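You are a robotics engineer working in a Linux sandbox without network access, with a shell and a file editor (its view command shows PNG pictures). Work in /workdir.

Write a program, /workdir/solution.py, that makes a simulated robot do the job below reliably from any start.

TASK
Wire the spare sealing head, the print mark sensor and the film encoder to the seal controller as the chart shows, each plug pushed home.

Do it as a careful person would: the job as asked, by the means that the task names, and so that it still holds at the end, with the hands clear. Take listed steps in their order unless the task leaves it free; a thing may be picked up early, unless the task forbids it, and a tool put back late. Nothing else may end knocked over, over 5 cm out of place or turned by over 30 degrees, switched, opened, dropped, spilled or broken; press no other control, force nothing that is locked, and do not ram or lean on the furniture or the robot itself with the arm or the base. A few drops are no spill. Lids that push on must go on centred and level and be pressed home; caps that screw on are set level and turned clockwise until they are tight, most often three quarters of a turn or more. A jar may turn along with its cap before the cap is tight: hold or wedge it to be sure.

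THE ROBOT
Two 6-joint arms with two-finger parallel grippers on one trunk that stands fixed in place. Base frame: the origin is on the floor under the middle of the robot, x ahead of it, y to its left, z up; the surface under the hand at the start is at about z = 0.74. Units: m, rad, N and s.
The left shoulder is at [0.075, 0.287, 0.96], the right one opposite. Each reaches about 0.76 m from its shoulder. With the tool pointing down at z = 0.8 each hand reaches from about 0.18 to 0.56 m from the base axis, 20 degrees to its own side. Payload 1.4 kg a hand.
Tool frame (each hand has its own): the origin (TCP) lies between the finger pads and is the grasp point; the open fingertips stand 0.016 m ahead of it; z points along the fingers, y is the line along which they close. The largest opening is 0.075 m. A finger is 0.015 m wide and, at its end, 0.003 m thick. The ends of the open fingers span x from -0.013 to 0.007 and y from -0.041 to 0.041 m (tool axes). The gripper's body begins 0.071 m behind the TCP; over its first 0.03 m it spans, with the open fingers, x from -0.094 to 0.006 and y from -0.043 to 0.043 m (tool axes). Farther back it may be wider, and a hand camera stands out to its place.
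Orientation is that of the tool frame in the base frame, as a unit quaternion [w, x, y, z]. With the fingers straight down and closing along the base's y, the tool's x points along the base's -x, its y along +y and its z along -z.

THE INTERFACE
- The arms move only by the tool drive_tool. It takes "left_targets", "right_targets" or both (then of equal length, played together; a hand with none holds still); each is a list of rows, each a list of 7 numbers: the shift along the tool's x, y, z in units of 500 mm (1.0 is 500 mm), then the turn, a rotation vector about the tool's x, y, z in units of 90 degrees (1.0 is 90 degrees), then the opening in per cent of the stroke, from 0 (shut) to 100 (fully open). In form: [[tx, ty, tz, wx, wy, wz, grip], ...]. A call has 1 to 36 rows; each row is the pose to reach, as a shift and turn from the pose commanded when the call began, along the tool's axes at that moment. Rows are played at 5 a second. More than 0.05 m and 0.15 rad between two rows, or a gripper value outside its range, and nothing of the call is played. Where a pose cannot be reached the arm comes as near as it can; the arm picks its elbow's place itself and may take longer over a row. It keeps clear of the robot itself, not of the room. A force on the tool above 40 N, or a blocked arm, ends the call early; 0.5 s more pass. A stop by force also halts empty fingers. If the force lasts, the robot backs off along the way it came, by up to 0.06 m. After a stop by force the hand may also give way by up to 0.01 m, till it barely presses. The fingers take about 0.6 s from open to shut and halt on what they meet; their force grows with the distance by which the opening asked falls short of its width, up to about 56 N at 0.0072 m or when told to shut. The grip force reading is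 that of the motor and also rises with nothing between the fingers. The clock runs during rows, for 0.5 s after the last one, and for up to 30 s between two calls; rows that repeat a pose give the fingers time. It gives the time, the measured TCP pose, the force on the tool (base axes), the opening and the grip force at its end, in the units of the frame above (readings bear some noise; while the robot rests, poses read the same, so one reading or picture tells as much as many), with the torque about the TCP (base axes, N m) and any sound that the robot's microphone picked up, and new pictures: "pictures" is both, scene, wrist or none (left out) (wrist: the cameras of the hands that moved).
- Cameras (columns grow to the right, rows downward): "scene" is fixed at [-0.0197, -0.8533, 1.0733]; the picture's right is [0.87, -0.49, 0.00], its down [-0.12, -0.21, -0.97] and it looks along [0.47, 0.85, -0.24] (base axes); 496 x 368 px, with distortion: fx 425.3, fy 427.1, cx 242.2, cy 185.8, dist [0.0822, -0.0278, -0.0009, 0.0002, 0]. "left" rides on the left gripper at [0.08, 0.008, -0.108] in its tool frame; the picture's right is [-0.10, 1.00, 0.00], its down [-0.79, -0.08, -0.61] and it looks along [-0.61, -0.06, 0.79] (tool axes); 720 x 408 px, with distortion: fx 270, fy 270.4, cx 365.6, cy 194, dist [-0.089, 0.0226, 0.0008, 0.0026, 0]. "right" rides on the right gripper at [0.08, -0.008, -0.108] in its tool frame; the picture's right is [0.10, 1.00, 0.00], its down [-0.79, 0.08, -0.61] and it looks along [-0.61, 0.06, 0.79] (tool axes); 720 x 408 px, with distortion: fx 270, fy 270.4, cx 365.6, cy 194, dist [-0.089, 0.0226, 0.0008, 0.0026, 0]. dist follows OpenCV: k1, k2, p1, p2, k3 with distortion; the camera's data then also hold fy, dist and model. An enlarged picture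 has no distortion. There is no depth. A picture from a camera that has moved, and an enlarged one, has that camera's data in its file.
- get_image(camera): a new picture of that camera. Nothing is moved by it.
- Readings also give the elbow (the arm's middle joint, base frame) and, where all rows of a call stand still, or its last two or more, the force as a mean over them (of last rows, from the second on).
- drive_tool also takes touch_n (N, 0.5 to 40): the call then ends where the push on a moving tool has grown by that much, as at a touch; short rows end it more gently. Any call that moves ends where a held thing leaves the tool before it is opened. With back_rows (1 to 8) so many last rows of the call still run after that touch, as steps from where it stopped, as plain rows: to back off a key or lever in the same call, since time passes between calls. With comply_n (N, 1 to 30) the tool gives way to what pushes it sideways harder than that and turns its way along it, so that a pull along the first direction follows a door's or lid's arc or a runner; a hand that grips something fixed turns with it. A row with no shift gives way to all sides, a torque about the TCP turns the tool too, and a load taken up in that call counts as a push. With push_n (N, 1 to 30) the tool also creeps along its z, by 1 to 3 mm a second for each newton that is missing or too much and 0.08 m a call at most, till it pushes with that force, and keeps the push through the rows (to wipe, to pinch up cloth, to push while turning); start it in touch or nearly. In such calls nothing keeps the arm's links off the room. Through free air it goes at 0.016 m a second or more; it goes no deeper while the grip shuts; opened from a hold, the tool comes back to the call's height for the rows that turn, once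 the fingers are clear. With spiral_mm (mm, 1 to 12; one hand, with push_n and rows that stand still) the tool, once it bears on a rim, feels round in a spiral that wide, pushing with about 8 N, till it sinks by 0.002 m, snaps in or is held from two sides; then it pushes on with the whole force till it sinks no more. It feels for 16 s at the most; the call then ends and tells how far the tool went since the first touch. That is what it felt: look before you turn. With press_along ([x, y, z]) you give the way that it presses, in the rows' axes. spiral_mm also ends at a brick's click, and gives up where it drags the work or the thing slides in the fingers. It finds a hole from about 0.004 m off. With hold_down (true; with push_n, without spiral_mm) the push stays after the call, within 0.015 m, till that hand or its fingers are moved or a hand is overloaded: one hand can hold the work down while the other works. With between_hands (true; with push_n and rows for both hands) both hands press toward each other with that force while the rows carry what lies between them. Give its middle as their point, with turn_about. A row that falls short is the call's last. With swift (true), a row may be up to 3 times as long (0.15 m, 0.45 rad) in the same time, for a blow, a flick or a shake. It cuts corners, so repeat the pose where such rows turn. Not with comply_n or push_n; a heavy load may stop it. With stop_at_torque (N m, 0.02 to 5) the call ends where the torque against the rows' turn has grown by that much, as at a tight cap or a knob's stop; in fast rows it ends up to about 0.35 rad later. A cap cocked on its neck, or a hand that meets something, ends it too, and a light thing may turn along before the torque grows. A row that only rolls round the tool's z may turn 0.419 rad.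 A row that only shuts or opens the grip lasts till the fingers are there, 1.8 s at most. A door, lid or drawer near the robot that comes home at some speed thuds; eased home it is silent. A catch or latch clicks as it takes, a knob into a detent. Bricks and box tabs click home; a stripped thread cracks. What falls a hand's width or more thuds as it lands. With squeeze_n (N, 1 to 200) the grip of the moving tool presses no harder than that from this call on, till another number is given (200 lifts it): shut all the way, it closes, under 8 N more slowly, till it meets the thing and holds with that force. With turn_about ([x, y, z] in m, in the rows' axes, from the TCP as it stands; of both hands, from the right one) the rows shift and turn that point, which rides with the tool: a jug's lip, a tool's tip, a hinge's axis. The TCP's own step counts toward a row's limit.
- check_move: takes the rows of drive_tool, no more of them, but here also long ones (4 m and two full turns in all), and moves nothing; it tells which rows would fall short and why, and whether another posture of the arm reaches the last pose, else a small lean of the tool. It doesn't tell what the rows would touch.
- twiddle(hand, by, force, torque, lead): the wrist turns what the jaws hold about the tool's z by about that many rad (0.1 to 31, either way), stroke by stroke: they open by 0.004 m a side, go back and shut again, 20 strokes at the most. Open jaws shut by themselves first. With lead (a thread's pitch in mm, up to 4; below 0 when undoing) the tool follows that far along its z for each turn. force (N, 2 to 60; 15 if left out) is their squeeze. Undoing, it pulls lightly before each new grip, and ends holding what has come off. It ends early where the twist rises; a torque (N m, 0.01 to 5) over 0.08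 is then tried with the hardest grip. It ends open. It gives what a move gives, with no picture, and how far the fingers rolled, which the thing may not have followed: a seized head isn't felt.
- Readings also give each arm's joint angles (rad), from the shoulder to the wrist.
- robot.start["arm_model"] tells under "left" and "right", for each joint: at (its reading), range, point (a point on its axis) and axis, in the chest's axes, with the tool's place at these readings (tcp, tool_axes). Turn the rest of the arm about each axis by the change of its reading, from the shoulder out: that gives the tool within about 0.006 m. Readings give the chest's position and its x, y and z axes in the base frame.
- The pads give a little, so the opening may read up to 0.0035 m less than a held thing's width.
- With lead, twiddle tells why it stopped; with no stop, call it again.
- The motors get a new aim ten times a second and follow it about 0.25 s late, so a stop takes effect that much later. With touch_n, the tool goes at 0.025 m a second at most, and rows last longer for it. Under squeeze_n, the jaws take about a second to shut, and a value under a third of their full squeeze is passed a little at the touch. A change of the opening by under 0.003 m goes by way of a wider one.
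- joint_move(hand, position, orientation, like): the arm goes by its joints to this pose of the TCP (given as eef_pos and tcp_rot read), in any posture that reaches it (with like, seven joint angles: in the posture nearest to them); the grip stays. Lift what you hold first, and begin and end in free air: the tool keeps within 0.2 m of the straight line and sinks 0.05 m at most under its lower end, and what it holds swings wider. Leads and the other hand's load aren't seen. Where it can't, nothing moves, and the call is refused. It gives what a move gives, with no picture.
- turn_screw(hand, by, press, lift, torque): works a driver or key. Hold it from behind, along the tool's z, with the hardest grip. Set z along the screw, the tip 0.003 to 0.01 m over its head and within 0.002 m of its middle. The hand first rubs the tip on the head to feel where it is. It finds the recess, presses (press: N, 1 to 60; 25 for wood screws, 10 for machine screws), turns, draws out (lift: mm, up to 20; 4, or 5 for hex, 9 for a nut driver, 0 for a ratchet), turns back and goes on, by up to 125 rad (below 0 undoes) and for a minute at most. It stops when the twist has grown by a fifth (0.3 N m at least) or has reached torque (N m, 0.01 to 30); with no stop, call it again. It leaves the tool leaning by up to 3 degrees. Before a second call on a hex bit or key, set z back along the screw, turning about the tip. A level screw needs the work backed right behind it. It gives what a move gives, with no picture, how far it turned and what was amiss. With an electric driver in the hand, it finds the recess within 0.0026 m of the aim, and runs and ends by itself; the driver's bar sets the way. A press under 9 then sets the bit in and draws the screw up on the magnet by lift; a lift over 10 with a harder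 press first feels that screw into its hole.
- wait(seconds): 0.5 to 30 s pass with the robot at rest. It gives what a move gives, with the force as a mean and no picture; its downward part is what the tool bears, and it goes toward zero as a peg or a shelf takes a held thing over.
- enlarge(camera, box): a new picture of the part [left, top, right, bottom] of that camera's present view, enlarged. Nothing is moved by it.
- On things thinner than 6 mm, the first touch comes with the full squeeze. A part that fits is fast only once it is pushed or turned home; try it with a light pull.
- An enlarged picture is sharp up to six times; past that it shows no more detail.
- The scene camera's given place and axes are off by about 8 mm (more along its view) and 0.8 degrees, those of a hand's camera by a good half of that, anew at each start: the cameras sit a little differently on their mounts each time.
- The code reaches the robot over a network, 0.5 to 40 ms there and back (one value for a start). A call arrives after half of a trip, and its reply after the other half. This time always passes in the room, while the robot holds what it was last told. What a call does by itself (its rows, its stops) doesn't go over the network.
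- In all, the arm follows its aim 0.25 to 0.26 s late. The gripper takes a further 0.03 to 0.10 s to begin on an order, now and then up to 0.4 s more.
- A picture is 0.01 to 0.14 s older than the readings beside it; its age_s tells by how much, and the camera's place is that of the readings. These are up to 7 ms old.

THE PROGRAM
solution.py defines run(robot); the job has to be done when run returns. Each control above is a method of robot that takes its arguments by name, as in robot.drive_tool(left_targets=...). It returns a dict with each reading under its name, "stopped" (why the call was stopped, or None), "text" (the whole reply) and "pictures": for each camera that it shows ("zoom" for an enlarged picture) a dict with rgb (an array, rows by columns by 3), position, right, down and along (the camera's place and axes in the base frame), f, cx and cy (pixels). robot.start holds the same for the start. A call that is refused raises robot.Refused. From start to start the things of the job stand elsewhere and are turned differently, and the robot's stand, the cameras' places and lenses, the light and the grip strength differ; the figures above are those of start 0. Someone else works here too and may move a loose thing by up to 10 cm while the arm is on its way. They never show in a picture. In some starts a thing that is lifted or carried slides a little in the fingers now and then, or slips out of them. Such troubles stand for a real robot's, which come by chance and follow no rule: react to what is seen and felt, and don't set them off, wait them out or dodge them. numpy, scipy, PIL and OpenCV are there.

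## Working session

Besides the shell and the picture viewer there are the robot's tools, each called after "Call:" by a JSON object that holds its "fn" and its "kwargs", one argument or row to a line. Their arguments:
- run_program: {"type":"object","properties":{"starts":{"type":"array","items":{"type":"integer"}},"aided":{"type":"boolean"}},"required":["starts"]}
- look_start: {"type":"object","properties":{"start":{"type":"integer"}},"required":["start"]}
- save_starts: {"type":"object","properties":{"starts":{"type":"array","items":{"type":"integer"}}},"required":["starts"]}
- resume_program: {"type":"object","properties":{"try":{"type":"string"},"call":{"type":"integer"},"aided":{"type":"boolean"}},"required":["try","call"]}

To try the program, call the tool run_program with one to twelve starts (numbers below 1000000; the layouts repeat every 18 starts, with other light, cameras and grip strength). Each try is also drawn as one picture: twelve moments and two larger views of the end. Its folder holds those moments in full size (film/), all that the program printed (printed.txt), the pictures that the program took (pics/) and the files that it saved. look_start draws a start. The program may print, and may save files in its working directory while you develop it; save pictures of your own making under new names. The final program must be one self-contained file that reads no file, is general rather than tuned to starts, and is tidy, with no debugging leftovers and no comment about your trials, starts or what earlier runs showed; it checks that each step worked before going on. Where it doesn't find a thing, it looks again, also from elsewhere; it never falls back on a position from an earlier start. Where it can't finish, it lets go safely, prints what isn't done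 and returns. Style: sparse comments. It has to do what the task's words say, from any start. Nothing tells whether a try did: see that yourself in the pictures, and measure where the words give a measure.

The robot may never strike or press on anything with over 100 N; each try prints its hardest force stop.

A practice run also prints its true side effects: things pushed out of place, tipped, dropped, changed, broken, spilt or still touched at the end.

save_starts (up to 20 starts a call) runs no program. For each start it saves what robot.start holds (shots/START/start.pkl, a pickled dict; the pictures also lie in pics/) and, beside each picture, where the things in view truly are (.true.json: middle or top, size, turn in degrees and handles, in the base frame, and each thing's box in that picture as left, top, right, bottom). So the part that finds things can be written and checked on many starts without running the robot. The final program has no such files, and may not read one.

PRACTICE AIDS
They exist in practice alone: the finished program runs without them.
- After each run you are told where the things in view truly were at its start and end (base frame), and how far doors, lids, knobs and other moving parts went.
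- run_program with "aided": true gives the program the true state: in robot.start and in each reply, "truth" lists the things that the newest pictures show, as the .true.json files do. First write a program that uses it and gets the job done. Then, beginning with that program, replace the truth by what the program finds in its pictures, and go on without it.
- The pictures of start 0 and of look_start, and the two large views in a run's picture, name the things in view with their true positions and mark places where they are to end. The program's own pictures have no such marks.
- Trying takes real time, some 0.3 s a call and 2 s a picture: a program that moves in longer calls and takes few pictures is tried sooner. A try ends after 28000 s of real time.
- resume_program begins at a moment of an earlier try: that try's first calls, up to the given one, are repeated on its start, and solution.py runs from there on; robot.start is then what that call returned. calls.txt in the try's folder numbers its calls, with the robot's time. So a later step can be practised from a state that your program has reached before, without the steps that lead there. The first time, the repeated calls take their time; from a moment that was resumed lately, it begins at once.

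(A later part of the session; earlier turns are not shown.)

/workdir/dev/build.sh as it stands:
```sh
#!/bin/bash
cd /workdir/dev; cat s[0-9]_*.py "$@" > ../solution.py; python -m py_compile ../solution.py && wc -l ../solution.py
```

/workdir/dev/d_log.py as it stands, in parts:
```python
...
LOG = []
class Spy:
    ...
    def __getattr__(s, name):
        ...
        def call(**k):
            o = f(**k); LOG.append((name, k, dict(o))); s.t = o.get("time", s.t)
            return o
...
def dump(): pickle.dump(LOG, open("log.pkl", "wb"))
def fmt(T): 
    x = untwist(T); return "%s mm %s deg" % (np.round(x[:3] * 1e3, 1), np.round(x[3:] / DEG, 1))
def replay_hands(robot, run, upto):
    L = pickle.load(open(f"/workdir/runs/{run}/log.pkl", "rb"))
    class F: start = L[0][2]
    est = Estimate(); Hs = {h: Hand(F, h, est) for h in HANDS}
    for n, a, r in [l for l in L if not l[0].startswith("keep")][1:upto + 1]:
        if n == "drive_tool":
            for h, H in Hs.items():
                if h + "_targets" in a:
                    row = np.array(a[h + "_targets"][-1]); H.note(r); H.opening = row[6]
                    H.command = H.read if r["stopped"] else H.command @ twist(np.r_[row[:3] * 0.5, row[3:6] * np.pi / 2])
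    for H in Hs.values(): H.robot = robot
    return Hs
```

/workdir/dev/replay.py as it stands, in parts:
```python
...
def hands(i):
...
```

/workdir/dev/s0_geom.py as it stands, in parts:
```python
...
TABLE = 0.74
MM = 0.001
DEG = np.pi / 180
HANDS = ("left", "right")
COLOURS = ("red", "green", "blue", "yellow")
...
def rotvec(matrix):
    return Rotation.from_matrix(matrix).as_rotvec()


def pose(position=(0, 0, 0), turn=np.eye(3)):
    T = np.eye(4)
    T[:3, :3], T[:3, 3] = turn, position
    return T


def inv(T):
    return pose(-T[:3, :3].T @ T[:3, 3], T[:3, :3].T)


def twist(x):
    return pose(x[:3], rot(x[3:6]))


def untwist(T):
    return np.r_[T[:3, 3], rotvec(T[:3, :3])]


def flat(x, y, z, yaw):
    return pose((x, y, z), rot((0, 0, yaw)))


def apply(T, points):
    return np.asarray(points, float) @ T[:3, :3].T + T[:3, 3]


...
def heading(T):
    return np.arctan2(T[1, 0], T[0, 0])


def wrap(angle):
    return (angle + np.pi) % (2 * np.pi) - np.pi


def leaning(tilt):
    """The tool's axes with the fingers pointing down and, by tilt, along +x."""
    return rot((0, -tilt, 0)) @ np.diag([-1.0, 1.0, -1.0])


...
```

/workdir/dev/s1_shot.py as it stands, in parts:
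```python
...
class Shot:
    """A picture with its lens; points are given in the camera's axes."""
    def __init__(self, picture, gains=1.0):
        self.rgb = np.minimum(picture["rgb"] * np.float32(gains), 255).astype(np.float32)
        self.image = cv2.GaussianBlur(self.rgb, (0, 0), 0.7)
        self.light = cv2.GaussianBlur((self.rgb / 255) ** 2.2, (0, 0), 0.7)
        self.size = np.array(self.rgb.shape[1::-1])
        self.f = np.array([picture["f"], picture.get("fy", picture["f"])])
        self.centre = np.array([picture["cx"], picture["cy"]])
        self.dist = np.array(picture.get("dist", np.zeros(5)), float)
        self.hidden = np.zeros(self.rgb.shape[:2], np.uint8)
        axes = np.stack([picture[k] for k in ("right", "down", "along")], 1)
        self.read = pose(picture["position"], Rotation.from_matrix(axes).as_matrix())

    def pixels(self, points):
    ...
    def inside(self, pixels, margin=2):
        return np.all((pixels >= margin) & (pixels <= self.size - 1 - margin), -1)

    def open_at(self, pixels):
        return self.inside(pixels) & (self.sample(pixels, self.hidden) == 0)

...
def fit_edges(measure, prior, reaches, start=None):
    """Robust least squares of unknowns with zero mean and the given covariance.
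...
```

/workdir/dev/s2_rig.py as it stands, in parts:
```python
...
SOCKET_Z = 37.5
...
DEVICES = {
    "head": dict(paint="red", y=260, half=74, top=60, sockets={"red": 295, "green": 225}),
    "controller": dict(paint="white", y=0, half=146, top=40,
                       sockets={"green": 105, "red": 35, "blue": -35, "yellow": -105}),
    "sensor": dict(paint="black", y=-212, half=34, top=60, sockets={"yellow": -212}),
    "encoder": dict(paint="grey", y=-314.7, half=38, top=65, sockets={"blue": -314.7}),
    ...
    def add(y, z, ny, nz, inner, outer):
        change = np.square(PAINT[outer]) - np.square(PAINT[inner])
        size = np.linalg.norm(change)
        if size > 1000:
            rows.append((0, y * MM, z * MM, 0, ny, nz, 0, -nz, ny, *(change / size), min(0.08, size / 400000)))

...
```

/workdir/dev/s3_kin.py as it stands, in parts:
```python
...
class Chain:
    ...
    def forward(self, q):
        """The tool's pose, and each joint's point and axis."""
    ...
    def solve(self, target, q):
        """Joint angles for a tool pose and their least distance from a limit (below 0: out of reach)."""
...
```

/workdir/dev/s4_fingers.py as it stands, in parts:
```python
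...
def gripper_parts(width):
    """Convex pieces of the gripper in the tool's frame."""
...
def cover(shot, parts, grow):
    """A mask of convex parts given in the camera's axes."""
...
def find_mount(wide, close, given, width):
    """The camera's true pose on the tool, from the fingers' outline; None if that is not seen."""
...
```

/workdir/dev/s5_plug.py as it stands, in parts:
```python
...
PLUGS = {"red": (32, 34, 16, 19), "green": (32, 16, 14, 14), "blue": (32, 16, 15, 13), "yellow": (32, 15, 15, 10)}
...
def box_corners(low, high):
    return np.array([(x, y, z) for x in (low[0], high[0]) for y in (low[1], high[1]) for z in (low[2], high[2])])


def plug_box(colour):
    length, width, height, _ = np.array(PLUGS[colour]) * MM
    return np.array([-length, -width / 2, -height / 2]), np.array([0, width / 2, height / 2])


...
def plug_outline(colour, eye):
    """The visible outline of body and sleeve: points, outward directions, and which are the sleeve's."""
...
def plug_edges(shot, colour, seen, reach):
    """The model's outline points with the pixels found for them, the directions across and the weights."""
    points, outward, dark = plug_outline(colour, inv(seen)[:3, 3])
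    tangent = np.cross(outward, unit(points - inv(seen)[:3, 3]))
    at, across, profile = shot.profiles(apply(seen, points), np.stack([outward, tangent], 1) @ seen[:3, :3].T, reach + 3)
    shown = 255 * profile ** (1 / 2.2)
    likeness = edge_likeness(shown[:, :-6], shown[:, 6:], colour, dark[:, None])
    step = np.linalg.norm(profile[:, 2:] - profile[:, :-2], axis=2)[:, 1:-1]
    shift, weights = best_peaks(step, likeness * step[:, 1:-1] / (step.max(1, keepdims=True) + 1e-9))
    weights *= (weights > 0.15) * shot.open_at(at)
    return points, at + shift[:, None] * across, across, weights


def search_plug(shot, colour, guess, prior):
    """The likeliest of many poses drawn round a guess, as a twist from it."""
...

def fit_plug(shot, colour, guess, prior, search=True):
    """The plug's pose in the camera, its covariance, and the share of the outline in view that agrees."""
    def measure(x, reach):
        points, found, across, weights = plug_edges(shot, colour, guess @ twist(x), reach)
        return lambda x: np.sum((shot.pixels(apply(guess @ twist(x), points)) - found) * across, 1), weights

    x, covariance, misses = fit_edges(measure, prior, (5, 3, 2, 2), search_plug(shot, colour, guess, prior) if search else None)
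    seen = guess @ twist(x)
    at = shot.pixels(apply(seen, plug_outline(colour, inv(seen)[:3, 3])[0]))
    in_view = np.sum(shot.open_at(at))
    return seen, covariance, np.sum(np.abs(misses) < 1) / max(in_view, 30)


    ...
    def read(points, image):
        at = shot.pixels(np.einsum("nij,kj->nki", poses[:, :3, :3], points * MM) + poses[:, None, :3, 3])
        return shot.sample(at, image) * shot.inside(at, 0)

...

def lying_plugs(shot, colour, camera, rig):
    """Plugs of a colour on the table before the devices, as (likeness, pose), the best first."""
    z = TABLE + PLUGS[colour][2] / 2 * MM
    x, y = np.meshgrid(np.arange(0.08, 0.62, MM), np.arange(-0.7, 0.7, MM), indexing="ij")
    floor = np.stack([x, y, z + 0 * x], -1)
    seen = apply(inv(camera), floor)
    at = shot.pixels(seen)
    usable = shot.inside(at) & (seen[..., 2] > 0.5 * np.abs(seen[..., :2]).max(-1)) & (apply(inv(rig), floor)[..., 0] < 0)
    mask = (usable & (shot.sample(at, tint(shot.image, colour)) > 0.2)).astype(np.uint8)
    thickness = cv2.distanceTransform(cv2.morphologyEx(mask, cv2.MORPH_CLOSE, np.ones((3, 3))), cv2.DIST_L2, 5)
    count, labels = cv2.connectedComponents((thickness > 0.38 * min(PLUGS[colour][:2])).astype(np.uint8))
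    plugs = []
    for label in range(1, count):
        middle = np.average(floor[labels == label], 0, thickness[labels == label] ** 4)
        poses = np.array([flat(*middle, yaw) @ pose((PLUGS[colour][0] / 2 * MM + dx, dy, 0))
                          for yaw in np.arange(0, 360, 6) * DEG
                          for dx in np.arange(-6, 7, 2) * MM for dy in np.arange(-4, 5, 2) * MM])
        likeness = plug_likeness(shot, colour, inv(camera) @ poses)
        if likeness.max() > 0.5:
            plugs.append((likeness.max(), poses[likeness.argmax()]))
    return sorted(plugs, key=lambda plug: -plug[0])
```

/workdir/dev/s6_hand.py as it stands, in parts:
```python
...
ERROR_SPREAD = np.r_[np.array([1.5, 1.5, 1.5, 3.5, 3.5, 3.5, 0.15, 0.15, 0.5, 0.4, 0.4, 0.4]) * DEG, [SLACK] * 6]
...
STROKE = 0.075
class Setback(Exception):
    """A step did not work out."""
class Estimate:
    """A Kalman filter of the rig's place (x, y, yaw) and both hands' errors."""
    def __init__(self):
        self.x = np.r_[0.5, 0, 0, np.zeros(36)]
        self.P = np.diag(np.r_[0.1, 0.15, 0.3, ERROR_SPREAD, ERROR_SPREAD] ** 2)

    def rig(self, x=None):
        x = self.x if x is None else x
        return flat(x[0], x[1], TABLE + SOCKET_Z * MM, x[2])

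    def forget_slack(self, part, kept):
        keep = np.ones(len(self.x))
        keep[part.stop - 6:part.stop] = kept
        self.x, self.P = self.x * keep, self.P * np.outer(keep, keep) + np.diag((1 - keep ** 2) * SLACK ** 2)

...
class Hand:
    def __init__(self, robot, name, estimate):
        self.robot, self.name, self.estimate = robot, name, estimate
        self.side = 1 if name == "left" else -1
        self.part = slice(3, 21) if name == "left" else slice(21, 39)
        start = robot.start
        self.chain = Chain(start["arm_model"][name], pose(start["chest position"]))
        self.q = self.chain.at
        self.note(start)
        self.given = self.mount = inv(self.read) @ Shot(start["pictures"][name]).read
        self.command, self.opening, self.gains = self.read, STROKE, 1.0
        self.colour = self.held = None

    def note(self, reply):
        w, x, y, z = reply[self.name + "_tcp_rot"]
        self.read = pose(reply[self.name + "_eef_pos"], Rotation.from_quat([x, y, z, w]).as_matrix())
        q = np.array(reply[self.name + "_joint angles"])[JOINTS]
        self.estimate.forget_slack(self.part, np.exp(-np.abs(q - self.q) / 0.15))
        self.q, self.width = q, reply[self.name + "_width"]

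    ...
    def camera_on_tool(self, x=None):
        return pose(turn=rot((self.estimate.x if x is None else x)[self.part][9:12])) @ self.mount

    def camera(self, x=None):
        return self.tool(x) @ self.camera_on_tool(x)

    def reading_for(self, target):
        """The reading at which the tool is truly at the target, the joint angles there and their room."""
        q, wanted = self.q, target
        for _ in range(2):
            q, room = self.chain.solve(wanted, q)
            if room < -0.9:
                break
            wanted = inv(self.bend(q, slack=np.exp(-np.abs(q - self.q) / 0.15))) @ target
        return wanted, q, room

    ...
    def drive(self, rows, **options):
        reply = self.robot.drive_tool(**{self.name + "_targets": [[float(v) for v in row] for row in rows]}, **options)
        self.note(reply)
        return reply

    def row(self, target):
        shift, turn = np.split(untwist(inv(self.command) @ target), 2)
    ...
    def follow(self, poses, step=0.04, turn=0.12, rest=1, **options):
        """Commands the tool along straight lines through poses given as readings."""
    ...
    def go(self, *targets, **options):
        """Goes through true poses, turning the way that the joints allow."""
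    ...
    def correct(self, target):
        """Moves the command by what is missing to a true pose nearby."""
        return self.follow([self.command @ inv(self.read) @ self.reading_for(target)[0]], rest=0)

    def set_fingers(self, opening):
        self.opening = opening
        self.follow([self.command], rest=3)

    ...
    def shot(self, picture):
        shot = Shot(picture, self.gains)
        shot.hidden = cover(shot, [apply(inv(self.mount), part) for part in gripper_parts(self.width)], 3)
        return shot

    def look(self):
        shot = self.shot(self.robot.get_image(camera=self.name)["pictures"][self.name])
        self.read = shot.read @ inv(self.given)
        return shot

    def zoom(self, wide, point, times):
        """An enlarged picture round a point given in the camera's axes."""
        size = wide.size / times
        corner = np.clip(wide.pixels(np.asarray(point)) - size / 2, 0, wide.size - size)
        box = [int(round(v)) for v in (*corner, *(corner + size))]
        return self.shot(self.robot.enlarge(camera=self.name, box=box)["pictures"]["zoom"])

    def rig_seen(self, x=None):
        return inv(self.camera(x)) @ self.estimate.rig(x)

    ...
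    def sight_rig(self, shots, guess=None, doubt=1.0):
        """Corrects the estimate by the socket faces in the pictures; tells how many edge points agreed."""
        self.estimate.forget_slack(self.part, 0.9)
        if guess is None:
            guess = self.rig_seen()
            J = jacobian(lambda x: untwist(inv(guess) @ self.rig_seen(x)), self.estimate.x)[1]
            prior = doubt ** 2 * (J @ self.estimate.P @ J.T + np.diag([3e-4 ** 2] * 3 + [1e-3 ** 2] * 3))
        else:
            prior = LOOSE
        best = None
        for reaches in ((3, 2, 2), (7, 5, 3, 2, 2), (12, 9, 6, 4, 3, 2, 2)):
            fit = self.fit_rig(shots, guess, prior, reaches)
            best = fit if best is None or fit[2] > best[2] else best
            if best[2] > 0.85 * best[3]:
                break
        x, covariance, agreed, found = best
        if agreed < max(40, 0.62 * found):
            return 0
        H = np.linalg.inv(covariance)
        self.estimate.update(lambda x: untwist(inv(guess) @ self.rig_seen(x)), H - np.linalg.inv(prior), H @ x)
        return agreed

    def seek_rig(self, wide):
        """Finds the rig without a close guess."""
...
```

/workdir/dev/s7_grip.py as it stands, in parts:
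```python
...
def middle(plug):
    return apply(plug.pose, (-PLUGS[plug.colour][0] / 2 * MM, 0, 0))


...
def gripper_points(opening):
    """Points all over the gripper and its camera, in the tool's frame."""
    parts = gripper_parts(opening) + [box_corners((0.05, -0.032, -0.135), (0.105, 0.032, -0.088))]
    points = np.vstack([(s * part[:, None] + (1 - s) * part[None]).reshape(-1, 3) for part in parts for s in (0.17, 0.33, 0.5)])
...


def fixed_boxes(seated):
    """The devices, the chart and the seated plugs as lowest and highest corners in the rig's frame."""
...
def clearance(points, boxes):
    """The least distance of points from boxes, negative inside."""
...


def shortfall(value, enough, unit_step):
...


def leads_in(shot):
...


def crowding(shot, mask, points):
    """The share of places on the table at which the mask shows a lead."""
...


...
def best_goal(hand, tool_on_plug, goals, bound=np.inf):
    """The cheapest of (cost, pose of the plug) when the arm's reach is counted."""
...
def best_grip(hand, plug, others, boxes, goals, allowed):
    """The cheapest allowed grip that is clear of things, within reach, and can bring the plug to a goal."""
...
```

```bash
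cd /workdir/dev && python - <<'E'
def sub(f,a,b):
    s=open(f).read(); assert a in s,(f,a); open(f,'w').write(s.replace(a,b))
sub('s5_plug.py','weights *= (weights > 0.15) * shot.open_at(at)','weights *= (weights > 0.15) * shot.inside(at)')
sub('s5_plug.py','''def fit_plug(shot, colour, guess, prior, search=True):
    """The plug's pose in the camera, its covariance, and the share of the outline in view that agrees."""''','''def fit_plug(shot, colour, guess, spread):
    """The plug's pose in the camera, and the share of its outline that agrees; spread in mm and degrees."""''')
sub('s5_plug.py','''    x, covariance, misses = fit_edges(measure, prior, (5, 3, 2, 2), search_plug(shot, colour, guess, prior) if search else None)
    seen = guess @ twist(x)
    at = shot.pixels(apply(seen, plug_outline(colour, inv(seen)[:3, 3])[0]))
    in_view = np.sum(shot.open_at(at))
    return seen, covariance, np.sum(np.abs(misses) < 1) / max(in_view, 30)
''','''    prior = np.diag(np.multiply(spread, [MM] * 3 + [DEG] * 3) ** 2)
    x, _, misses = fit_edges(measure, prior, (5, 3, 2, 2), search_plug(shot, colour, guess, prior))
    return guess @ twist(x), np.mean(np.abs(misses) < 1)
''')
sub('s5_plug.py','usable = shot.inside(at) &','usable = shot.open_at(at) &')
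sub('s5_plug.py','np.arange(0.08, 0.62, MM), np.arange(-0.7, 0.7, MM)','rig[0, 3] + np.arange(-0.3, 0.05, MM), rig[1, 3] + np.arange(-0.65, 0.65, MM)')
sub('s5_plug.py','def lying_plugs(shot, colour, camera, rig):','def lying_plugs(shot, colour, rig):')
sub('s5_plug.py','seen = apply(inv(camera), floor)','seen = apply(inv(shot.camera), floor)')
sub('s5_plug.py','inv(camera) @ poses','inv(shot.camera) @ poses')
sub('s6_hand.py','''ERROR_SPREAD, ERROR_SPREAD] ** 2)
''','''ERROR_SPREAD, ERROR_SPREAD] ** 2)
        self.seated = []
''')
sub('s6_hand.py','''    def forget_slack(''','''    def socket(self, y):
        return self.rig() @ pose((0, y * MM, 0))

    def forget_slack(''')
sub('s6_hand.py','''        shot.hidden = cover(shot, [apply(inv(self.mount), part) for part in gripper_parts(self.width)], 3)
''','''        shot.camera = self.camera()
        parts = [apply(inv(self.mount), part) for part in gripper_parts(self.width)]
        plugs = [(colour, inv(shot.camera) @ self.estimate.socket(y)) for colour, y in self.estimate.seated]
        plugs += [(self.colour, self.held)] * (self.held is not None)
        shot.hidden = cover(shot, parts + [apply(T, box_corners(*plug_box(colour))) for colour, T in plugs], 4)
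''')
sub('s6_hand.py','''        shot = self.shot(self.robot.get_image(camera=self.name)["pictures"][self.name])
        self.read = shot.read @ inv(self.given)
        return shot
''','''        picture = self.robot.get_image(camera=self.name)["pictures"][self.name]
        self.read = Shot(picture).read @ inv(self.given)
        return self.shot(picture)
''')
sub('s6_hand.py','''H - np.linalg.inv(prior), H @ x)
''','''H - np.linalg.inv(prior), H @ x)
        for shot in shots:
            shot.camera = self.camera()
''')
sub('s6_hand.py','''        self.note(reply)
        return reply
''','''        self.note(reply)
        self.snapped |= "snap" in str(reply.get("heard"))
        return reply
''')
sub('s6_hand.py','''        self.colour = self.held = None
''','''        self.colour, self.held, self.snapped = None, None, False
''')
sub('s6_hand.py','''    def reading_for(self, target):''','''    def hold(self):
        """The tool's pose in the frame of the plug that it holds."""
        return inv(self.camera_on_tool() @ self.held)

    def reading_for(self, target):''')
sub('s1_shot.py','''        self.read = pose(picture''','''        self.camera = self.read = pose(picture''')
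sub('s0_geom.py','''def apply(T, points):''','''def raised(T, height):
    return pose((0, 0, height)) @ T


def apply(T, points):''')
E
cat > s8_job.py <<'E'


# ---------------------------------------------------------------- the job

SIDES = {"green": 1, "red": 1, "yellow": -1, "blue": -1}
LANES = {"green": 0.085, "red": 0.16, "yellow": 0.085, "blue": 0.16}
SOCKETS = ([(colour, DEVICES["controller"]["sockets"][colour]) for colour in SIDES] +
           [(colour, DEVICES[name]["sockets"][colour])
            for colour, name in zip(SIDES, ("head", "head", "sensor", "encoder"))])
VIEWS = ((-0.21, 0.23, 0.225, 8), (-0.13, 0.11, 0.19, -5), (-0.15, 0.42, 0.19, 0))
STIFFNESS = np.array([80, 80, 80, 12, 12, 12])


class Job:
    def __init__(self, robot):
        self.estimate = Estimate()
        self.hands = {hand.side: hand for hand in (Hand(robot, name, self.estimate) for name in HANDS)}
        self.seated, self.plugs, self.overviews = self.estimate.seated, [], {}
        self.tries, self.pinched = Counter(), set()

    def in_rig(self, point):
        return apply(inv(self.estimate.rig()), point)

    def outward(self, plug):
        return SIDES[plug.colour] * self.in_rig(middle(plug))[1]

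    def lying(self, colour, back, y, yaw):
        """The pose of a plug on the table, by its middle in the rig's frame."""
        length, _, height, _ = PLUGS[colour]
        return self.estimate.rig() @ flat(-back, y, (height / 2 - SOCKET_Z) * MM, yaw) @ pose((length / 2 * MM, 0, 0))

    # ------------------------------------------------------------ finding things

    def prepare(self, hand):
        """Finds the camera's place on the hand, its colour cast, and the rig."""
        wides, zooms, mount = [hand.robot.start["pictures"][hand.name]], [], None
        for x, y, z, tilt in ((0.36, 0.17, 0.98, -8), (0.377, 0.13, 0.937, 35), (0.33, 0.06, 0.93, 30),
                              (0.35, 0.22, 0.95, 40), (0.3, 0.15, 0.92, 20)):
            hand.go(pose((x, y * hand.side, z), leaning(tilt * DEG)))
            wides.append(hand.robot.get_image(camera=hand.name)["pictures"][hand.name])
            if mount is None:
                zooms.append(hand.robot.enlarge(camera=hand.name, box=[245, 100, 485, 236])["pictures"]["zoom"])
            if len(wides) == 2:
                table = np.median(wides[-1]["rgb"][30:150, 120:600], (0, 1)) + 1
                hand.gains = table.mean() / table
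                continue
            if mount is None:
                brightest = [Shot(dict(shots[-1], rgb=np.max([s["rgb"] for s in shots], 0))) for shots in (wides, zooms)]
                mount = find_mount(*brightest, hand.given, hand.width)
            if mount is not None:
                hand.mount = mount
                wide = hand.shot(wides[-1])
                if hand.seek_rig(wide):
                    hand.sight_rig([wide, hand.zoom(wide, apply(hand.rig_seen(), (0, 0.1 * hand.side, 0)), 2)])
                    return True
        return False

    def retire(self, hand, view=VIEWS[0]):
        x, y, z, tilt = view
        target = self.estimate.rig() @ pose((x, y * hand.side, z), leaning(tilt * DEG))
        if np.linalg.norm(target[:3, 3] - hand.tool()[:3, 3]) > 0.03:
            hand.go(target)

    def survey(self):
        """Finds the loose plugs, from further places while some are missing."""
        wanted = {colour: 2 - sum(c == colour for c, _ in self.seated) for colour in COLOURS}
        sightings = []
        for view in VIEWS:
            for hand in self.hands.values():
                self.retire(hand, view)
                shot = hand.look()
                hand.sight_rig([shot])
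                if view == VIEWS[0]:
                    self.overviews[hand] = shot
                sightings += [(likeness - 0.3 * np.linalg.norm(T[:3, 3] - shot.camera[:3, 3]), likeness, Plug(colour, T, shot))
                              for colour in COLOURS if wanted[colour]
                              for likeness, T in lying_plugs(shot, colour, self.estimate.rig())]
                self.retire(hand)
            self.plugs, doubtful = [], False
            for _, likeness, plug in sorted(sightings, key=lambda sighting: -sighting[0]):
                alike = [other for other in self.plugs if other.colour == plug.colour]
                if len(alike) < wanted[plug.colour] and all(np.linalg.norm(middle(other) - middle(plug)) > 0.03 for other in alike):
                    self.plugs.append(plug)
                    doubtful |= likeness < 0.6
            log("survey", " ".join("%s(%d,%d,%d)" % (p.colour[0], *(self.in_rig(middle(p))[:2] * [-1e3, 1e3]), heading(p.pose) / DEG) for p in self.plugs), "doubt" * int(doubtful))
            if len(self.plugs) == sum(wanted.values()) and not doubtful:
                return

    def look_closely(self, hand, plug):
        wide = hand.look()
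        hand.sight_rig([wide])
        found = [Plug(plug.colour, T, wide) for _, T in lying_plugs(wide, plug.colour, self.estimate.rig())]
        found = sorted((p for p in found if np.linalg.norm(middle(p) - middle(plug)) < 0.12),
                       key=lambda p: np.linalg.norm(middle(p) - middle(plug)))
        for guess in [p.pose for p in found[:1]] + [plug.pose]:
            seen, agreed = fit_plug(wide, plug.colour, inv(wide.camera) @ guess, (5, 5, 3, 4, 4, 6))
            if agreed > 0.3:
                close = hand.zoom(wide, apply(seen, (-0.016, 0, 0)), 4)
                seen, agreed = fit_plug(close, plug.colour, seen, (5, 5, 5, 4, 4, 6))
            log("  close %.2f" % agreed, len(found), fmt(inv(plug.pose) @ wide.camera @ seen))
            if agreed > 0.35:
                T, half = wide.camera @ seen, PLUGS[plug.colour][0] / 2 * MM
                return Plug(plug.colour, flat(*apply(T, (-half, 0, 0)), heading(T)) @ pose((half, 0, 0)), wide)
        raise Setback("the plug is not where it was seen")

    def sight_held(self, hand, spread=(1, 0.5, 1, 0.6, 2, 0.6)):
        """Measures the held plug and the faces in the same pictures; tells whether the faces were seen."""
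        wide = hand.look()
        close = hand.zoom(wide, apply(hand.held, (-0.005, 0, 0.003)), 3)
        seen, agreed = fit_plug(close, hand.colour, hand.held, spread)
        if agreed < 0.4:
            seen, agreed = max((seen, agreed), fit_plug(close, hand.colour, seen, (5, 1.5, 4, 3, 12, 3)), key=lambda fit: fit[1])
        if agreed < 0.25:
            raise Setback("the plug is not seen in the fingers")
        log("    held %.2f" % agreed, fmt(inv(hand.held) @ seen), end="")
        hand.held = seen
        return hand.sight_rig([wide, close])

    # ------------------------------------------------------------ taking and laying down

    def plan(self, plug, goals, upright):
        def allowed(grip):
            return (grip.upright or not upright) and (grip.high or plug.colour not in self.pinched)
        return best_grip(self.hands[SIDES[plug.colour]], plug, self.plugs, fixed_boxes(self.seated), goals, allowed)

    def pick(self, plug, goals, upright):
        hand, grip = self.hands[SIDES[plug.colour]], self.plan(plug, goals, upright)[1]
        for look in range(4):
            if grip is None:
                raise Setback("there is no room to take the plug")
            hand.opening, aimed, before = grip.opening, plug.pose @ grip.tool, plug
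            hand.go(raised(aimed, 0.09), raised(aimed, 0.03))
            plug = self.look_closely(hand, plug)
            if look == 0 or np.linalg.norm(plug.pose[:3, 3] - before.pose[:3, 3]) > 0.012:
                cost, grip = self.plan(plug, goals, upright)
                log("  grip %.1f" % cost, desc(grip))
            if grip is not None:
                shift, turn = np.split(untwist(inv(aimed) @ plug.pose @ grip.tool), 2)
                if np.linalg.norm(shift) < 0.02 and np.linalg.norm(turn) < 20 * DEG:
                    break
            hand.go(raised(aimed, 0.09))
        else:
            raise Setback("the plug does not lie still")
        tool, hand.opening = plug.pose @ grip.tool, grip.opening
        hand.go(raised(tool, 0.025), rest=0)
        hand.command = hand.command
        hand.go(tool)
        miss = tool[:3, 3] - hand.tool()[:3, 3]
        log("  down miss", (miss * 1e3).round(1))
        if np.linalg.norm(miss) > 0.0025:
            hand.correct(tool)
        hand.set_fingers(0)
        spare = hand.width - PLUGS[plug.colour][1] * MM
        log("  width %.1f" % (spare * 1e3))
        self.pinched.discard(plug.colour)
        if spare > 0.0012:
            self.pinched.add(plug.colour)
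        if not -0.0045 < spare <= 0.0012:
            hand.set_fingers(grip.opening)
            raise Setback("the fingers did not close on the plug alone")
        hand.colour, hand.held = plug.colour, inv(grip.square @ hand.camera_on_tool())
        hand.go(raised(tool, 0.045), self.backed_off(raised(tool, 0.045)))

    def backed_off(self, tool):
        """The pose moved far enough from the faces for turning."""
        return pose(self.estimate.rig()[:3, 0] * min(0, -0.085 - self.in_rig(tool[:3, 3])[0])) @ tool

    def let_go(self, hand):
        hand.set_fingers(min(hand.width + 0.013, STROKE))
        hand.held = None
        hand.go(raised(hand.tool(), 0.09))

    def lay(self, hand, goals):
        tool = best_goal(hand, hand.hold(), goals)[1] @ hand.hold()
        lowest = apply(tool, gripper_points(round(hand.width, 3)))[:, 2].min()
        tool = raised(tool, max(0.001, TABLE + 0.002 - lowest))
        hand.go(raised(tool, 0.04), raised(tool, 0.01), tool, step=0.03)
        self.let_go(hand)

    def free_places(self, colour, T):
        """Uncluttered places near a plug where it is easy to take, as (cost, pose)."""
        shot = self.overviews[self.hands[SIDES[colour]]]
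        mask, (x, y, _) = leads_in(shot), self.in_rig(T[:3, 3])
        patch = np.array(list(product(np.linspace(-0.04, 0.012, 9), np.linspace(-0.03, 0.03, 13), [0])))
        places = []
        for back, step, turn in product((0.08, 0.11, 0.14, 0.17), (-0.08, -0.04, 0, 0.04, 0.08), range(-90, 91, 30)):
            yaw = wrap(heading(T) + turn * DEG)
            place = self.lying(colour, back, np.clip(y + step, -0.52, 0.52), yaw)
            if clearance(self.in_rig(apply(place, patch)), fixed_boxes(self.seated)) > 0.012:
                places.append((10 * np.hypot(x + back, step) + abs(turn) / 120 + shortfall(-abs(yaw), -60 * DEG, 40 * DEG) +
                               10 * crowding(shot, mask, apply(place, patch)), place))
        return places

    def shift(self, plug, goals):
        self.pick(plug, goals, upright=False)
        self.lay(self.hands[SIDES[plug.colour]], goals)

    def draw_out(self, plug):
        """Pulls a lead to its own side by its outer plug, so that it cannot interlock with the other side's."""
        side = SIDES[plug.colour]
        self.shift(plug, [(abs(yaw - 70) / 40, self.lying(plug.colour, LANES[plug.colour], side * 0.505, side * yaw * DEG))
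                          for yaw in (70, 90, 110, 130)])

    # ------------------------------------------------------------ plugging in

    def tool_for(self, hand, y, depth):
        """The tool's pose with the held plug's pins that deep in the socket."""
        return self.estimate.socket(y) @ pose((depth - PLUGS[hand.colour][3] * MM, 0, 0)) @ hand.hold()

    def sight_tip(self, hand, y):
        """Where the pins' tip is in the socket's frame: depth, and off to the side and upward."""
        agreed = self.sight_held(hand)
        if not agreed:
            raise Setback("the socket is not seen")
        T = inv(self.estimate.socket(y)) @ hand.camera() @ hand.held
        tip = apply(T, (PLUGS[hand.colour][3] * MM, 0, 0))
        log(" rig", agreed, "tip", (tip * 1e3).round(1), (rotvec(T[:3, :3]) / DEG).round(1))
        return tip

    def check_hold(self, hand, y):
        """The fingers must let the plug go home, and the camera must stay off the table."""
        tool = self.tool_for(hand, y, PLUGS[hand.colour][3] * MM)
        points = apply(tool, gripper_points(round(hand.width, 3)))
        room = clearance(self.in_rig(points), fixed_boxes(self.seated))
        log("  hold", fmt(hand.hold() @ pose(turn=leaning(30 * DEG).T)), "room %.1f" % (room * 1e3))
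        if room < 0.0015 or hand.hold()[2, 3] > 0.0225 or hand.reading_for(tool)[2] < 3 * DEG:
            raise Setback("the plug sits badly in the fingers")

    def line_up(self, hand, y, aside):
        for gap in (0.009, 0.006, 0.003, 0.003, 0.003, 0.004, 0.003, 0.003):
            hand.correct(pose(self.estimate.rig()[:3, :3] @ aside) @ self.tool_for(hand, y, -gap))
            tip = self.sight_tip(hand, y)
            if tip[0] > -0.0065 and np.linalg.norm((tip - aside)[1:]) < 0.0008:
                break
        return tip

    def press(self, hand, home, forces):
        """Pushes along the socket's axis: each soft joint is commanded ahead by what its share of the force bends it."""
        way = self.estimate.rig()[:3, 0]
        depth = (hand.read[:3, 3] - home[:3, 3]) @ way + 0.001
        q = hand.chain.solve(pose(way * depth) @ home, hand.q)[0]
        T, points, axes = hand.chain.forward(q)
        bend = np.cross(axes, (T @ inv(hand.hold()))[:3, 3] - points) @ way / STIFFNESS
        reply = hand.follow([hand.chain.forward(q + force * bend)[0] for force in forces], turn=0.06, rest=0)
        log("    press", forces, "d %.1f" % ((hand.read[:3, 3] - home[:3, 3]) @ way * 1e3), reply["stopped"] or "", reply.get("heard", ""))
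        if hand.width < PLUGS[hand.colour][1] * MM - 0.005:
            raise Setback("the plug left the fingers")

    def plug_in(self, hand, y):
        pins = PLUGS[hand.colour][3] * MM
        self.sight_held(hand, (3, 1.5, 3, 3, 7, 3))
        self.check_hold(hand, y)
        before = self.tool_for(hand, y, -0.015)
        hand.go(self.backed_off(raised(before, 0.03)), raised(before, 0.005), before)
        self.sight_tip(hand, y)
        for aside in np.array([(0, 0, 0), (0, 0, 0), (0, 0.5, 0.6), (0, -0.5, -0.6)]) * MM:
            self.check_hold(hand, y)
            tip = self.line_up(hand, y, aside)
            way, home = self.estimate.rig()[:3, 0], hand.reading_for(self.tool_for(hand, y, pins))[0]
            hand.snapped = False
            hand.follow([pose(way * (0.003 - tip[0])) @ hand.command], rest=0)
            self.press(hand, home, (3.5,))
            if self.sight_tip(hand, y)[0] > 0.002:
                self.press(hand, home, (6,))
                self.press(hand, home, (9,))
                for force in (17, 21, 25):
                    self.press(hand, home, (12, force, force, force, 0))
                    short = pins - self.sight_tip(hand, y)[0]
                    if short < (0.0035 if hand.snapped else 0.002 if force > 17 else -1):
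                        self.seated.append((hand.colour, y))
                        return self.let_go(hand)
                    if short > 0.008:
                        break
            self.withdraw(hand, 0.01)
            self.sight_tip(hand, y)
        raise Setback("the plug does not go in")

    def withdraw(self, hand, gap):
        """Draws the held plug straight back until its pins are that far from the faces."""
        for _ in range(3):
            depth = self.in_rig(apply(hand.camera() @ hand.held, (PLUGS[hand.colour][3] * MM, 0, 0)))[0]
            if depth < -gap / 2:
                break
            hand.follow([pose(-self.estimate.rig()[:3, 0] * (depth + gap)) @ hand.read], step=0.01)

    def connect(self, plug, y):
        goals = [(0, self.estimate.socket(y))]
        if self.plan(plug, goals, upright=True)[0] > 5:
            return self.shift(plug, self.free_places(plug.colour, plug.pose))
        self.pick(plug, goals, upright=True)
        self.plug_in(self.hands[SIDES[plug.colour]], y)

    def recover(self, hand):
        """Lays down what the hand holds, and lifts it clear."""
        try:
            if hand.held is not None and hand.width > 0.004:
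                self.withdraw(hand, 0.02)
                hand.go(self.backed_off(hand.tool()))
                self.lay(hand, self.free_places(hand.colour, hand.camera() @ hand.held))
        except Setback:
            pass
        if hand.held is not None:
            hand.set_fingers(min(hand.width + 0.013, STROKE))
            hand.held = None
        if hand.tool()[2, 3] < TABLE + 0.1:
            hand.follow([raised(hand.read, TABLE + 0.11 - hand.tool()[2, 3])])

    # ------------------------------------------------------------ the order of work

    def next_step(self):
        """The next thing to do as (name, method, arguments), or None."""
        ends = {colour: sorted((p for p in self.plugs if p.colour == colour), key=self.outward) for colour in SIDES}
        for colour, plugs in ends.items():
            untouched = plugs and all(c != colour for c, _ in self.seated) and self.tries["sort", colour] < 3
            if untouched and 0.1 < self.outward(plugs[-1]) < 0.46 and (len(plugs) == 1 or self.outward(plugs[0]) < 0.015):
                return ("sort", colour), self.draw_out, (plugs[-1],)
        for limit in (4, 7):
            for index, (colour, y) in enumerate(SOCKETS):
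                if (colour, y) not in self.seated and ends[colour] and self.tries[y, colour] < limit:
                    return (y, colour), self.connect, (ends[colour][0 if index < 4 else -1], y)
        return None

    def work(self):
        if not all(self.prepare(hand) for hand in self.hands.values()):
            return
        while len(self.seated) < len(SOCKETS):
            self.survey()
            step = self.next_step()
            if step is None:
                break
            name, method, arguments = step
            self.tries[name] += 1
            log("STEP", name, "t=%d" % self.hands[1].robot.t)
            try:
                method(*arguments)
            except Setback as setback:
                print(f"The {name[1]} lead: {setback}.")
                self.recover(self.hands[SIDES[name[1]]])
        for hand in self.hands.values():
            self.retire(hand)
E
cat >> d_log.py <<'E'
import io
OUT = io.StringIO()
def log(*a, **k): print(*a, **k, file=OUT)
def desc(g):
    if g is None: return None
    R=g.tool[:3,:3]@np.diag([-1.,1,-1]); y,l,t=Rotation.from_matrix(R).as_euler('ZXY',degrees=True); return 'y%d l%d t%d %s%2d'%(round(y),round(l),round(-t),'H' if g.high else ' ',g.opening*1e3)
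_print = print
def print(*a, **k):
    _print(*a, **k)
    if "file" not in k: _print("!!", *a, **k, file=OUT)
def run(robot):
    robot = Spy(robot); job = Job(robot); t = time.time()
    try:
        job.work()
    finally:
        print("seated", len(job.seated), "steps", sum(job.tries.values()), "t %d real %d" % (robot.t, time.time() - t))
        open("trace.txt", "w").write(OUT.getvalue()); dump()
E
sed -i '/hand.command = hand.command/d' s8_job.py; ./build.sh d_log.py; du -sh ../runs; df -h /workdir | tail -1; ls -la ../runs/010_start0/log.pkl
```

```text
1271 ../solution.py
883M	../runs
/dev/vda        252G  2.3G   79G   3% /
-rw-r--r-- 1 agent agent 132218377 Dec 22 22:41 ../runs/010_start0/log.pkl
```

```bash
cd /workdir/dev && python - <<'E'
s=open('d_log.py').read()
s=s.replace('''o = f(**k); LOG.append((name, k, dict(o))); s.t''','''o = f(**k); LOG.append((name, k, dict(o, pictures={c: {a: b for a, b in p.items() if a != "rgb"} for c, p in o.get("pictures", {}).items()}))); s.t''')
s=s.replace('def log(*a, **k): print(*a, **k, file=OUT)','def log(*a, **k): print("#%d" % (len(LOG) - 1), *a, **k, file=OUT)')
i=s.index('def replay_hands'); j=s.index('import io')
s=s[:i]+s[j:]
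open('d_log.py','w').write(s)
E
./build.sh d_log.py
```

```text
1259 ../solution.py
```

Call:
{"fn": "run_program", "kwargs": {
  "starts": [0]
}}

```text
start 0: the program ran to its end; ended at 1062 s after 1251 calls; force stops 0; side effects: none; picture: runs/014_start0/film.png
truly, at the start (base frame, m): green probe lead middle [0.413, 0.049, 0.743]; green plug middle [0.4, 0.276, 0.747], turned 4.0 degrees; green plug middle [0.421, -0.178, 0.747], turned -179.0 degrees; red heater lead middle [0.322, 0.066, 0.744]; red plug middle [0.302, 0.294, 0.748], turned 4.0 degrees; red plug middle [0.376, -0.156, 0.748], turned -157.0 degrees; blue encoder lead middle [0.334, -0.174, 0.743]; blue plug middle [0.352, 0.052, 0.747], turned -9.0 degrees; blue plug middle [0.327, -0.401, 0.747], turned 178.0 degrees; yellow eye lead middle [0.434, -0.159, 0.743]; yellow plug middle [0.442, 0.065, 0.747], turned -2.0 degrees; yellow plug middle [0.424, -0.383, 0.747], turned 176.0 degrees
truly, at the end (base frame, m): green probe lead middle [0.34, 0.11, 0.756]; green plug middle [0.46, 0.165, 0.778], turned -90.0 degrees; green plug middle [0.46, 0.045, 0.778], turned -90.0 degrees; red heater lead middle [0.355, 0.105, 0.762]; red plug middle [0.462, 0.235, 0.778], turned -90.0 degrees; red plug middle [0.462, -0.025, 0.778], turned -90.0 degrees; blue encoder lead middle [0.36, -0.236, 0.757]; blue plug middle [0.458, -0.095, 0.778], turned -90.0 degrees; blue plug middle [0.459, -0.375, 0.778], turned -91.0 degrees; yellow eye lead middle [0.339, -0.216, 0.757]; yellow plug middle [0.458, -0.165, 0.778], turned -90.0 degrees; yellow plug middle [0.458, -0.272, 0.778], turned -90.0 degrees
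The yellow lead: the plug does not go in.
The yellow lead: the plug does not go in.
The yellow lead: the plug does not go in.
The yellow lead: the plug does not go in.
The yellow lead: the plug does not go in.
The yellow lead: the plug does not go in.
The yellow lead: the plug does not go in.
seated 8 steps 23 t 1062 real 2590
```

```bash
cd /workdir/runs/014_start0; grep -n "STEP\|!!" trace.txt | cut -c1-70 | tr '\n' ';' | cut -c1-1500; echo; sed -n 1,75p trace.txt | sed 's/  */ /g; s/ mm / /; s/ deg#[0-9]*//' | cut -c1-150
```

```text
2:#18 STEP ('sort', 'green') t=31;8:#31 STEP ('sort', 'red') t=53;14:#45 STEP ('sort', 'yellow') t=81;20:#58 STEP ('sort', 'blue') t=110;26:#71 STEP ('sort', 'red') t=136;32:#84 STEP ('sort', 'blue') t=158;38:#98 STEP ('sort', 'red') t=186;44:#111 STEP ('sort', 'blue') t=208;50:#124 STEP (105, 'green') t=237;69:#160 STEP (35, 'red') t=279;88:#199 STEP (-105, 'yellow') t=318;129:!! The yellow lead: the plug does not go in.;131:#301 STEP (-105, 'yellow') t=389;177:!! The yellow lead: the plug does not go in.;179:#418 STEP (-105, 'yellow') t=465;221:!! The yellow lead: the plug does not go in.;223:#524 STEP (-105, 'yellow') t=534;267:!! The yellow lead: the plug does not go in.;269:#636 STEP (-35, 'blue') t=604;288:#674 STEP (225, 'green') t=641;306:#710 STEP (295, 'red') t=675;326:#748 STEP (-212, 'yellow') t=715;361:!! The yellow lead: the plug does not go in.;363:#832 STEP (-212, 'yellow') t=776;404:!! The yellow lead: the plug does not go in.;406:#935 STEP (-212, 'yellow') t=840;449:#1028 STEP (-314.7, 'blue') t=906;467:#1064 STEP (-105, 'yellow') t=942;506:!! The yellow lead: the plug does not go in.;508:#1161 STEP (-105, 'yellow') t=1004;549:!! seated 8 steps 23 t 1062 real 2590;

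#18 survey b(147,-340,-90) g(75,339,90) b(124,115,78) r(174,353,96) y(50,-326,-90) g(54,-116,-84) y(33,129,84) r(99,-93,-66) 
#18 STEP ('sort', 'green') t=31
#21 close 0.70 1 [-0.8 3.1 -6.1] [ 0.5 -0.2 2.8] deg
#21 grip 0.0 y0 l0 t30 32
#23 down miss [-0.4 0.9 -1.7]
#24 width -1.1
#31 survey b(147,-340,-90) b(122,112,78) y(50,-326,-90) r(173,350,96) g(71,46,-78) y(31,126,84) g(81,500,72) r(101,-92,-66) 
#31 STEP ('sort', 'red') t=53
#34 close 0.87 1 [ 2.1 -0.8 -1.4] [-0.4 -0.1 -2.2] deg
#34 grip 0.0 y0 l0 t30 50
#36 down miss [-1. -0.6 -2.3]
#38 width -0.8
#45 survey b(147,-311,-90) y(50,-325,-90) g(71,46,-78) r(115,49,-72) y(32,126,84) g(81,500,78) b(121,138,66) r(153,495,72) 
#45 STEP ('sort', 'yellow') t=81
#48 close 0.89 1 [-1.5 1.1 -0.3] [ 0.5 0.2 -3.3] deg
#48 grip 0.3 y0 l9 t30 31
#50 down miss [-1.4 -0.9 -1. ]
#51 width -1.0
#58 survey y(68,-51,78) b(144,-312,-84) y(83,-504,-72) g(71,46,-78) r(115,49,-72) g(81,500,78) b(120,140,72) r(155,495,78) 
#58 STEP ('sort', 'blue') t=110
#61 close 0.88 1 [-1.4 -3.2 -0.9] [ 0.5 0.7 -5.5] deg
#61 grip 0.0 y0 l0 t30 32
#63 down miss [-1.5 -1.4 -1.1]
#64 width -1.1
#71 survey y(68,-51,78) r(166,325,90) b(157,-499,-78) y(83,-503,-72) g(70,45,-78) r(128,-121,-66) g(81,500,72) b(137,-45,72) 
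#71 STEP ('sort', 'red') t=136
#74 close 0.80 1 [ 0.6 -0.2 -2.9] [ 0.2 -0.7 -2.4] deg
#74 grip 0.0 y0 l0 t30 50
#76 down miss [ 0.6 0.9 -0.1]
#77 width -0.8
#84 survey b(169,-322,-84) y(68,-51,78) y(83,-503,-72) g(70,45,-78) r(132,51,-72) g(81,500,72) r(158,497,72) b(132,124,59) 
#84 STEP ('sort', 'blue') t=158
#87 close 0.86 1 [ 2. -1.3 -0.7] [ 0.4 0.7 -3.5] deg
#87 grip 0.0 y0 l0 t30 32
#89 down miss [-1.5 -1. -1.8]
#91 width -0.9
#98 survey y(68,-51,78) r(174,325,84) b(156,-499,-72) r(141,-120,-66) y(83,-504,-72) g(70,45,-78) g(81,500,72) b(147,-47,72) 
#98 STEP ('sort', 'red') t=186
#101 close 0.75 1 [ 0.6 2. -1.6] [-0.4 -0.5 2.3] deg
#101 grip 0.0 y0 l0 t30 50
#103 down miss [ 0.5 1.6 -1.8]
#104 width -1.1
#111 survey b(178,-325,-84) y(68,-51,78) r(136,49,-72) y(83,-503,-72) g(70,46,-78) g(81,499,72) r(153,499,72) b(128,114,54) 
#111 STEP ('sort', 'blue') t=208
#114 close 0.89 1 [ 2.8 -1.3 -0.5] [ 0.1 0.7 -2.3] deg
#114 grip 0.0 y0 l0 t30 32
#116 down miss [ 0.6 -1. -1.6]
#117 width -0.9
#124 survey y(68,-51,78) r(172,329,84) b(155,-500,-72) r(142,-118,-66) y(83,-504,-72) g(70,45,-78) g(81,500,78) b(146,-48,72) 
#124 STEP (105, 'green') t=237
#127 close 0.76 1 [-3.9 -0.7 -0.4] [ 0.7 0.8 -4.2] deg
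#127 grip 0.0 y0 l0 t30 32
#129 down miss [-1.3 1.7 -1.8]
#131 width -0.9
#134 held 0.66 [1.8 0.3 0.4] [0.5 0.5 0.2] hold [-27.9 -0.1 10.8] mm [-0.5 -0.5 -0.1] deg room 6.3
#137 held 0.70 [-0.3 -0.1 0. ] [ 0.1 0.2 -0.2] rig 652 tip [-17.8 -0.8 -0.1] [ 0.6 0.4 -1. ]
#137 hold [-27.6 -0.1 10.7] [-0.7 -0.6 0.1] deg room 6.2
#140 held 0.65 [-0.4 -0. 0.1] [-0. 0.1 -0.1] rig 607 tip [-9.2 -0.6 -0.6] [0. 0.2 0. ]
#143 held 0.63 [ 0.1 0. -0. ] [ 0. -0. 0.1] rig 585 tip [-6.2 0.6 0.1] [ 0. -0.1 0.1]
#145 press (3.5,) d -11.1 
#147 held 0.68 [-0.1 -0.1 -0.1] [ 0. 0.2 -0.1] rig 560 tip [2.1 0.3 0.2] [ 0.2 -0. -0.1]
#148 press (6,) d -8.5 
#149 press (9,) d -4.0 
#150 press (12, 17, 17, 17, 0) d -5.3 
#152 held 0.60 [-0.2 0. 0.4] [-0.1 -0.5 0. ] rig 545 tip [9. 0.3 0.7] [ 0.3 -0. -0.2]
#153 press (12, 21, 21, 21, 0) d -1.6 snap
#155 held 0.63 [-0.4 -0. -0.2] [-0.1 0.7 -0. ] rig 550 tip [12.6 0.4 0.8] [-0.2 0.3 0.1]
#160 survey y(68,-52,78) r(172,329,84) b(155,-500,-72) r(142,-119,-66) y(83,-503,-72) g(84,482,72) b(146,-48,72) 
#160 STEP (35, 'red') t=279
#163 close 0.82 1 [-2. 2.4 -0.2] [0. 5.5 3.5] deg
#163 grip 0.9 y0 l0 t30 H50
#165 down miss [-0.3 1.1 -4.5]
#167 width -1.1
#170 held 0.74 [2.4 0.1 0.4] [-0. 4.6 0.3] hold [-29.5 0.1 12.7] mm [ 0. -4.6 -0.3] deg room 10.4
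#173 held 0.67 [-0.4 0. 0.1] [ 0.1 0.2 -0.1] rig 613 tip [-16. -1.3 1.5] [ 0.5 0.2 -0.6]
```

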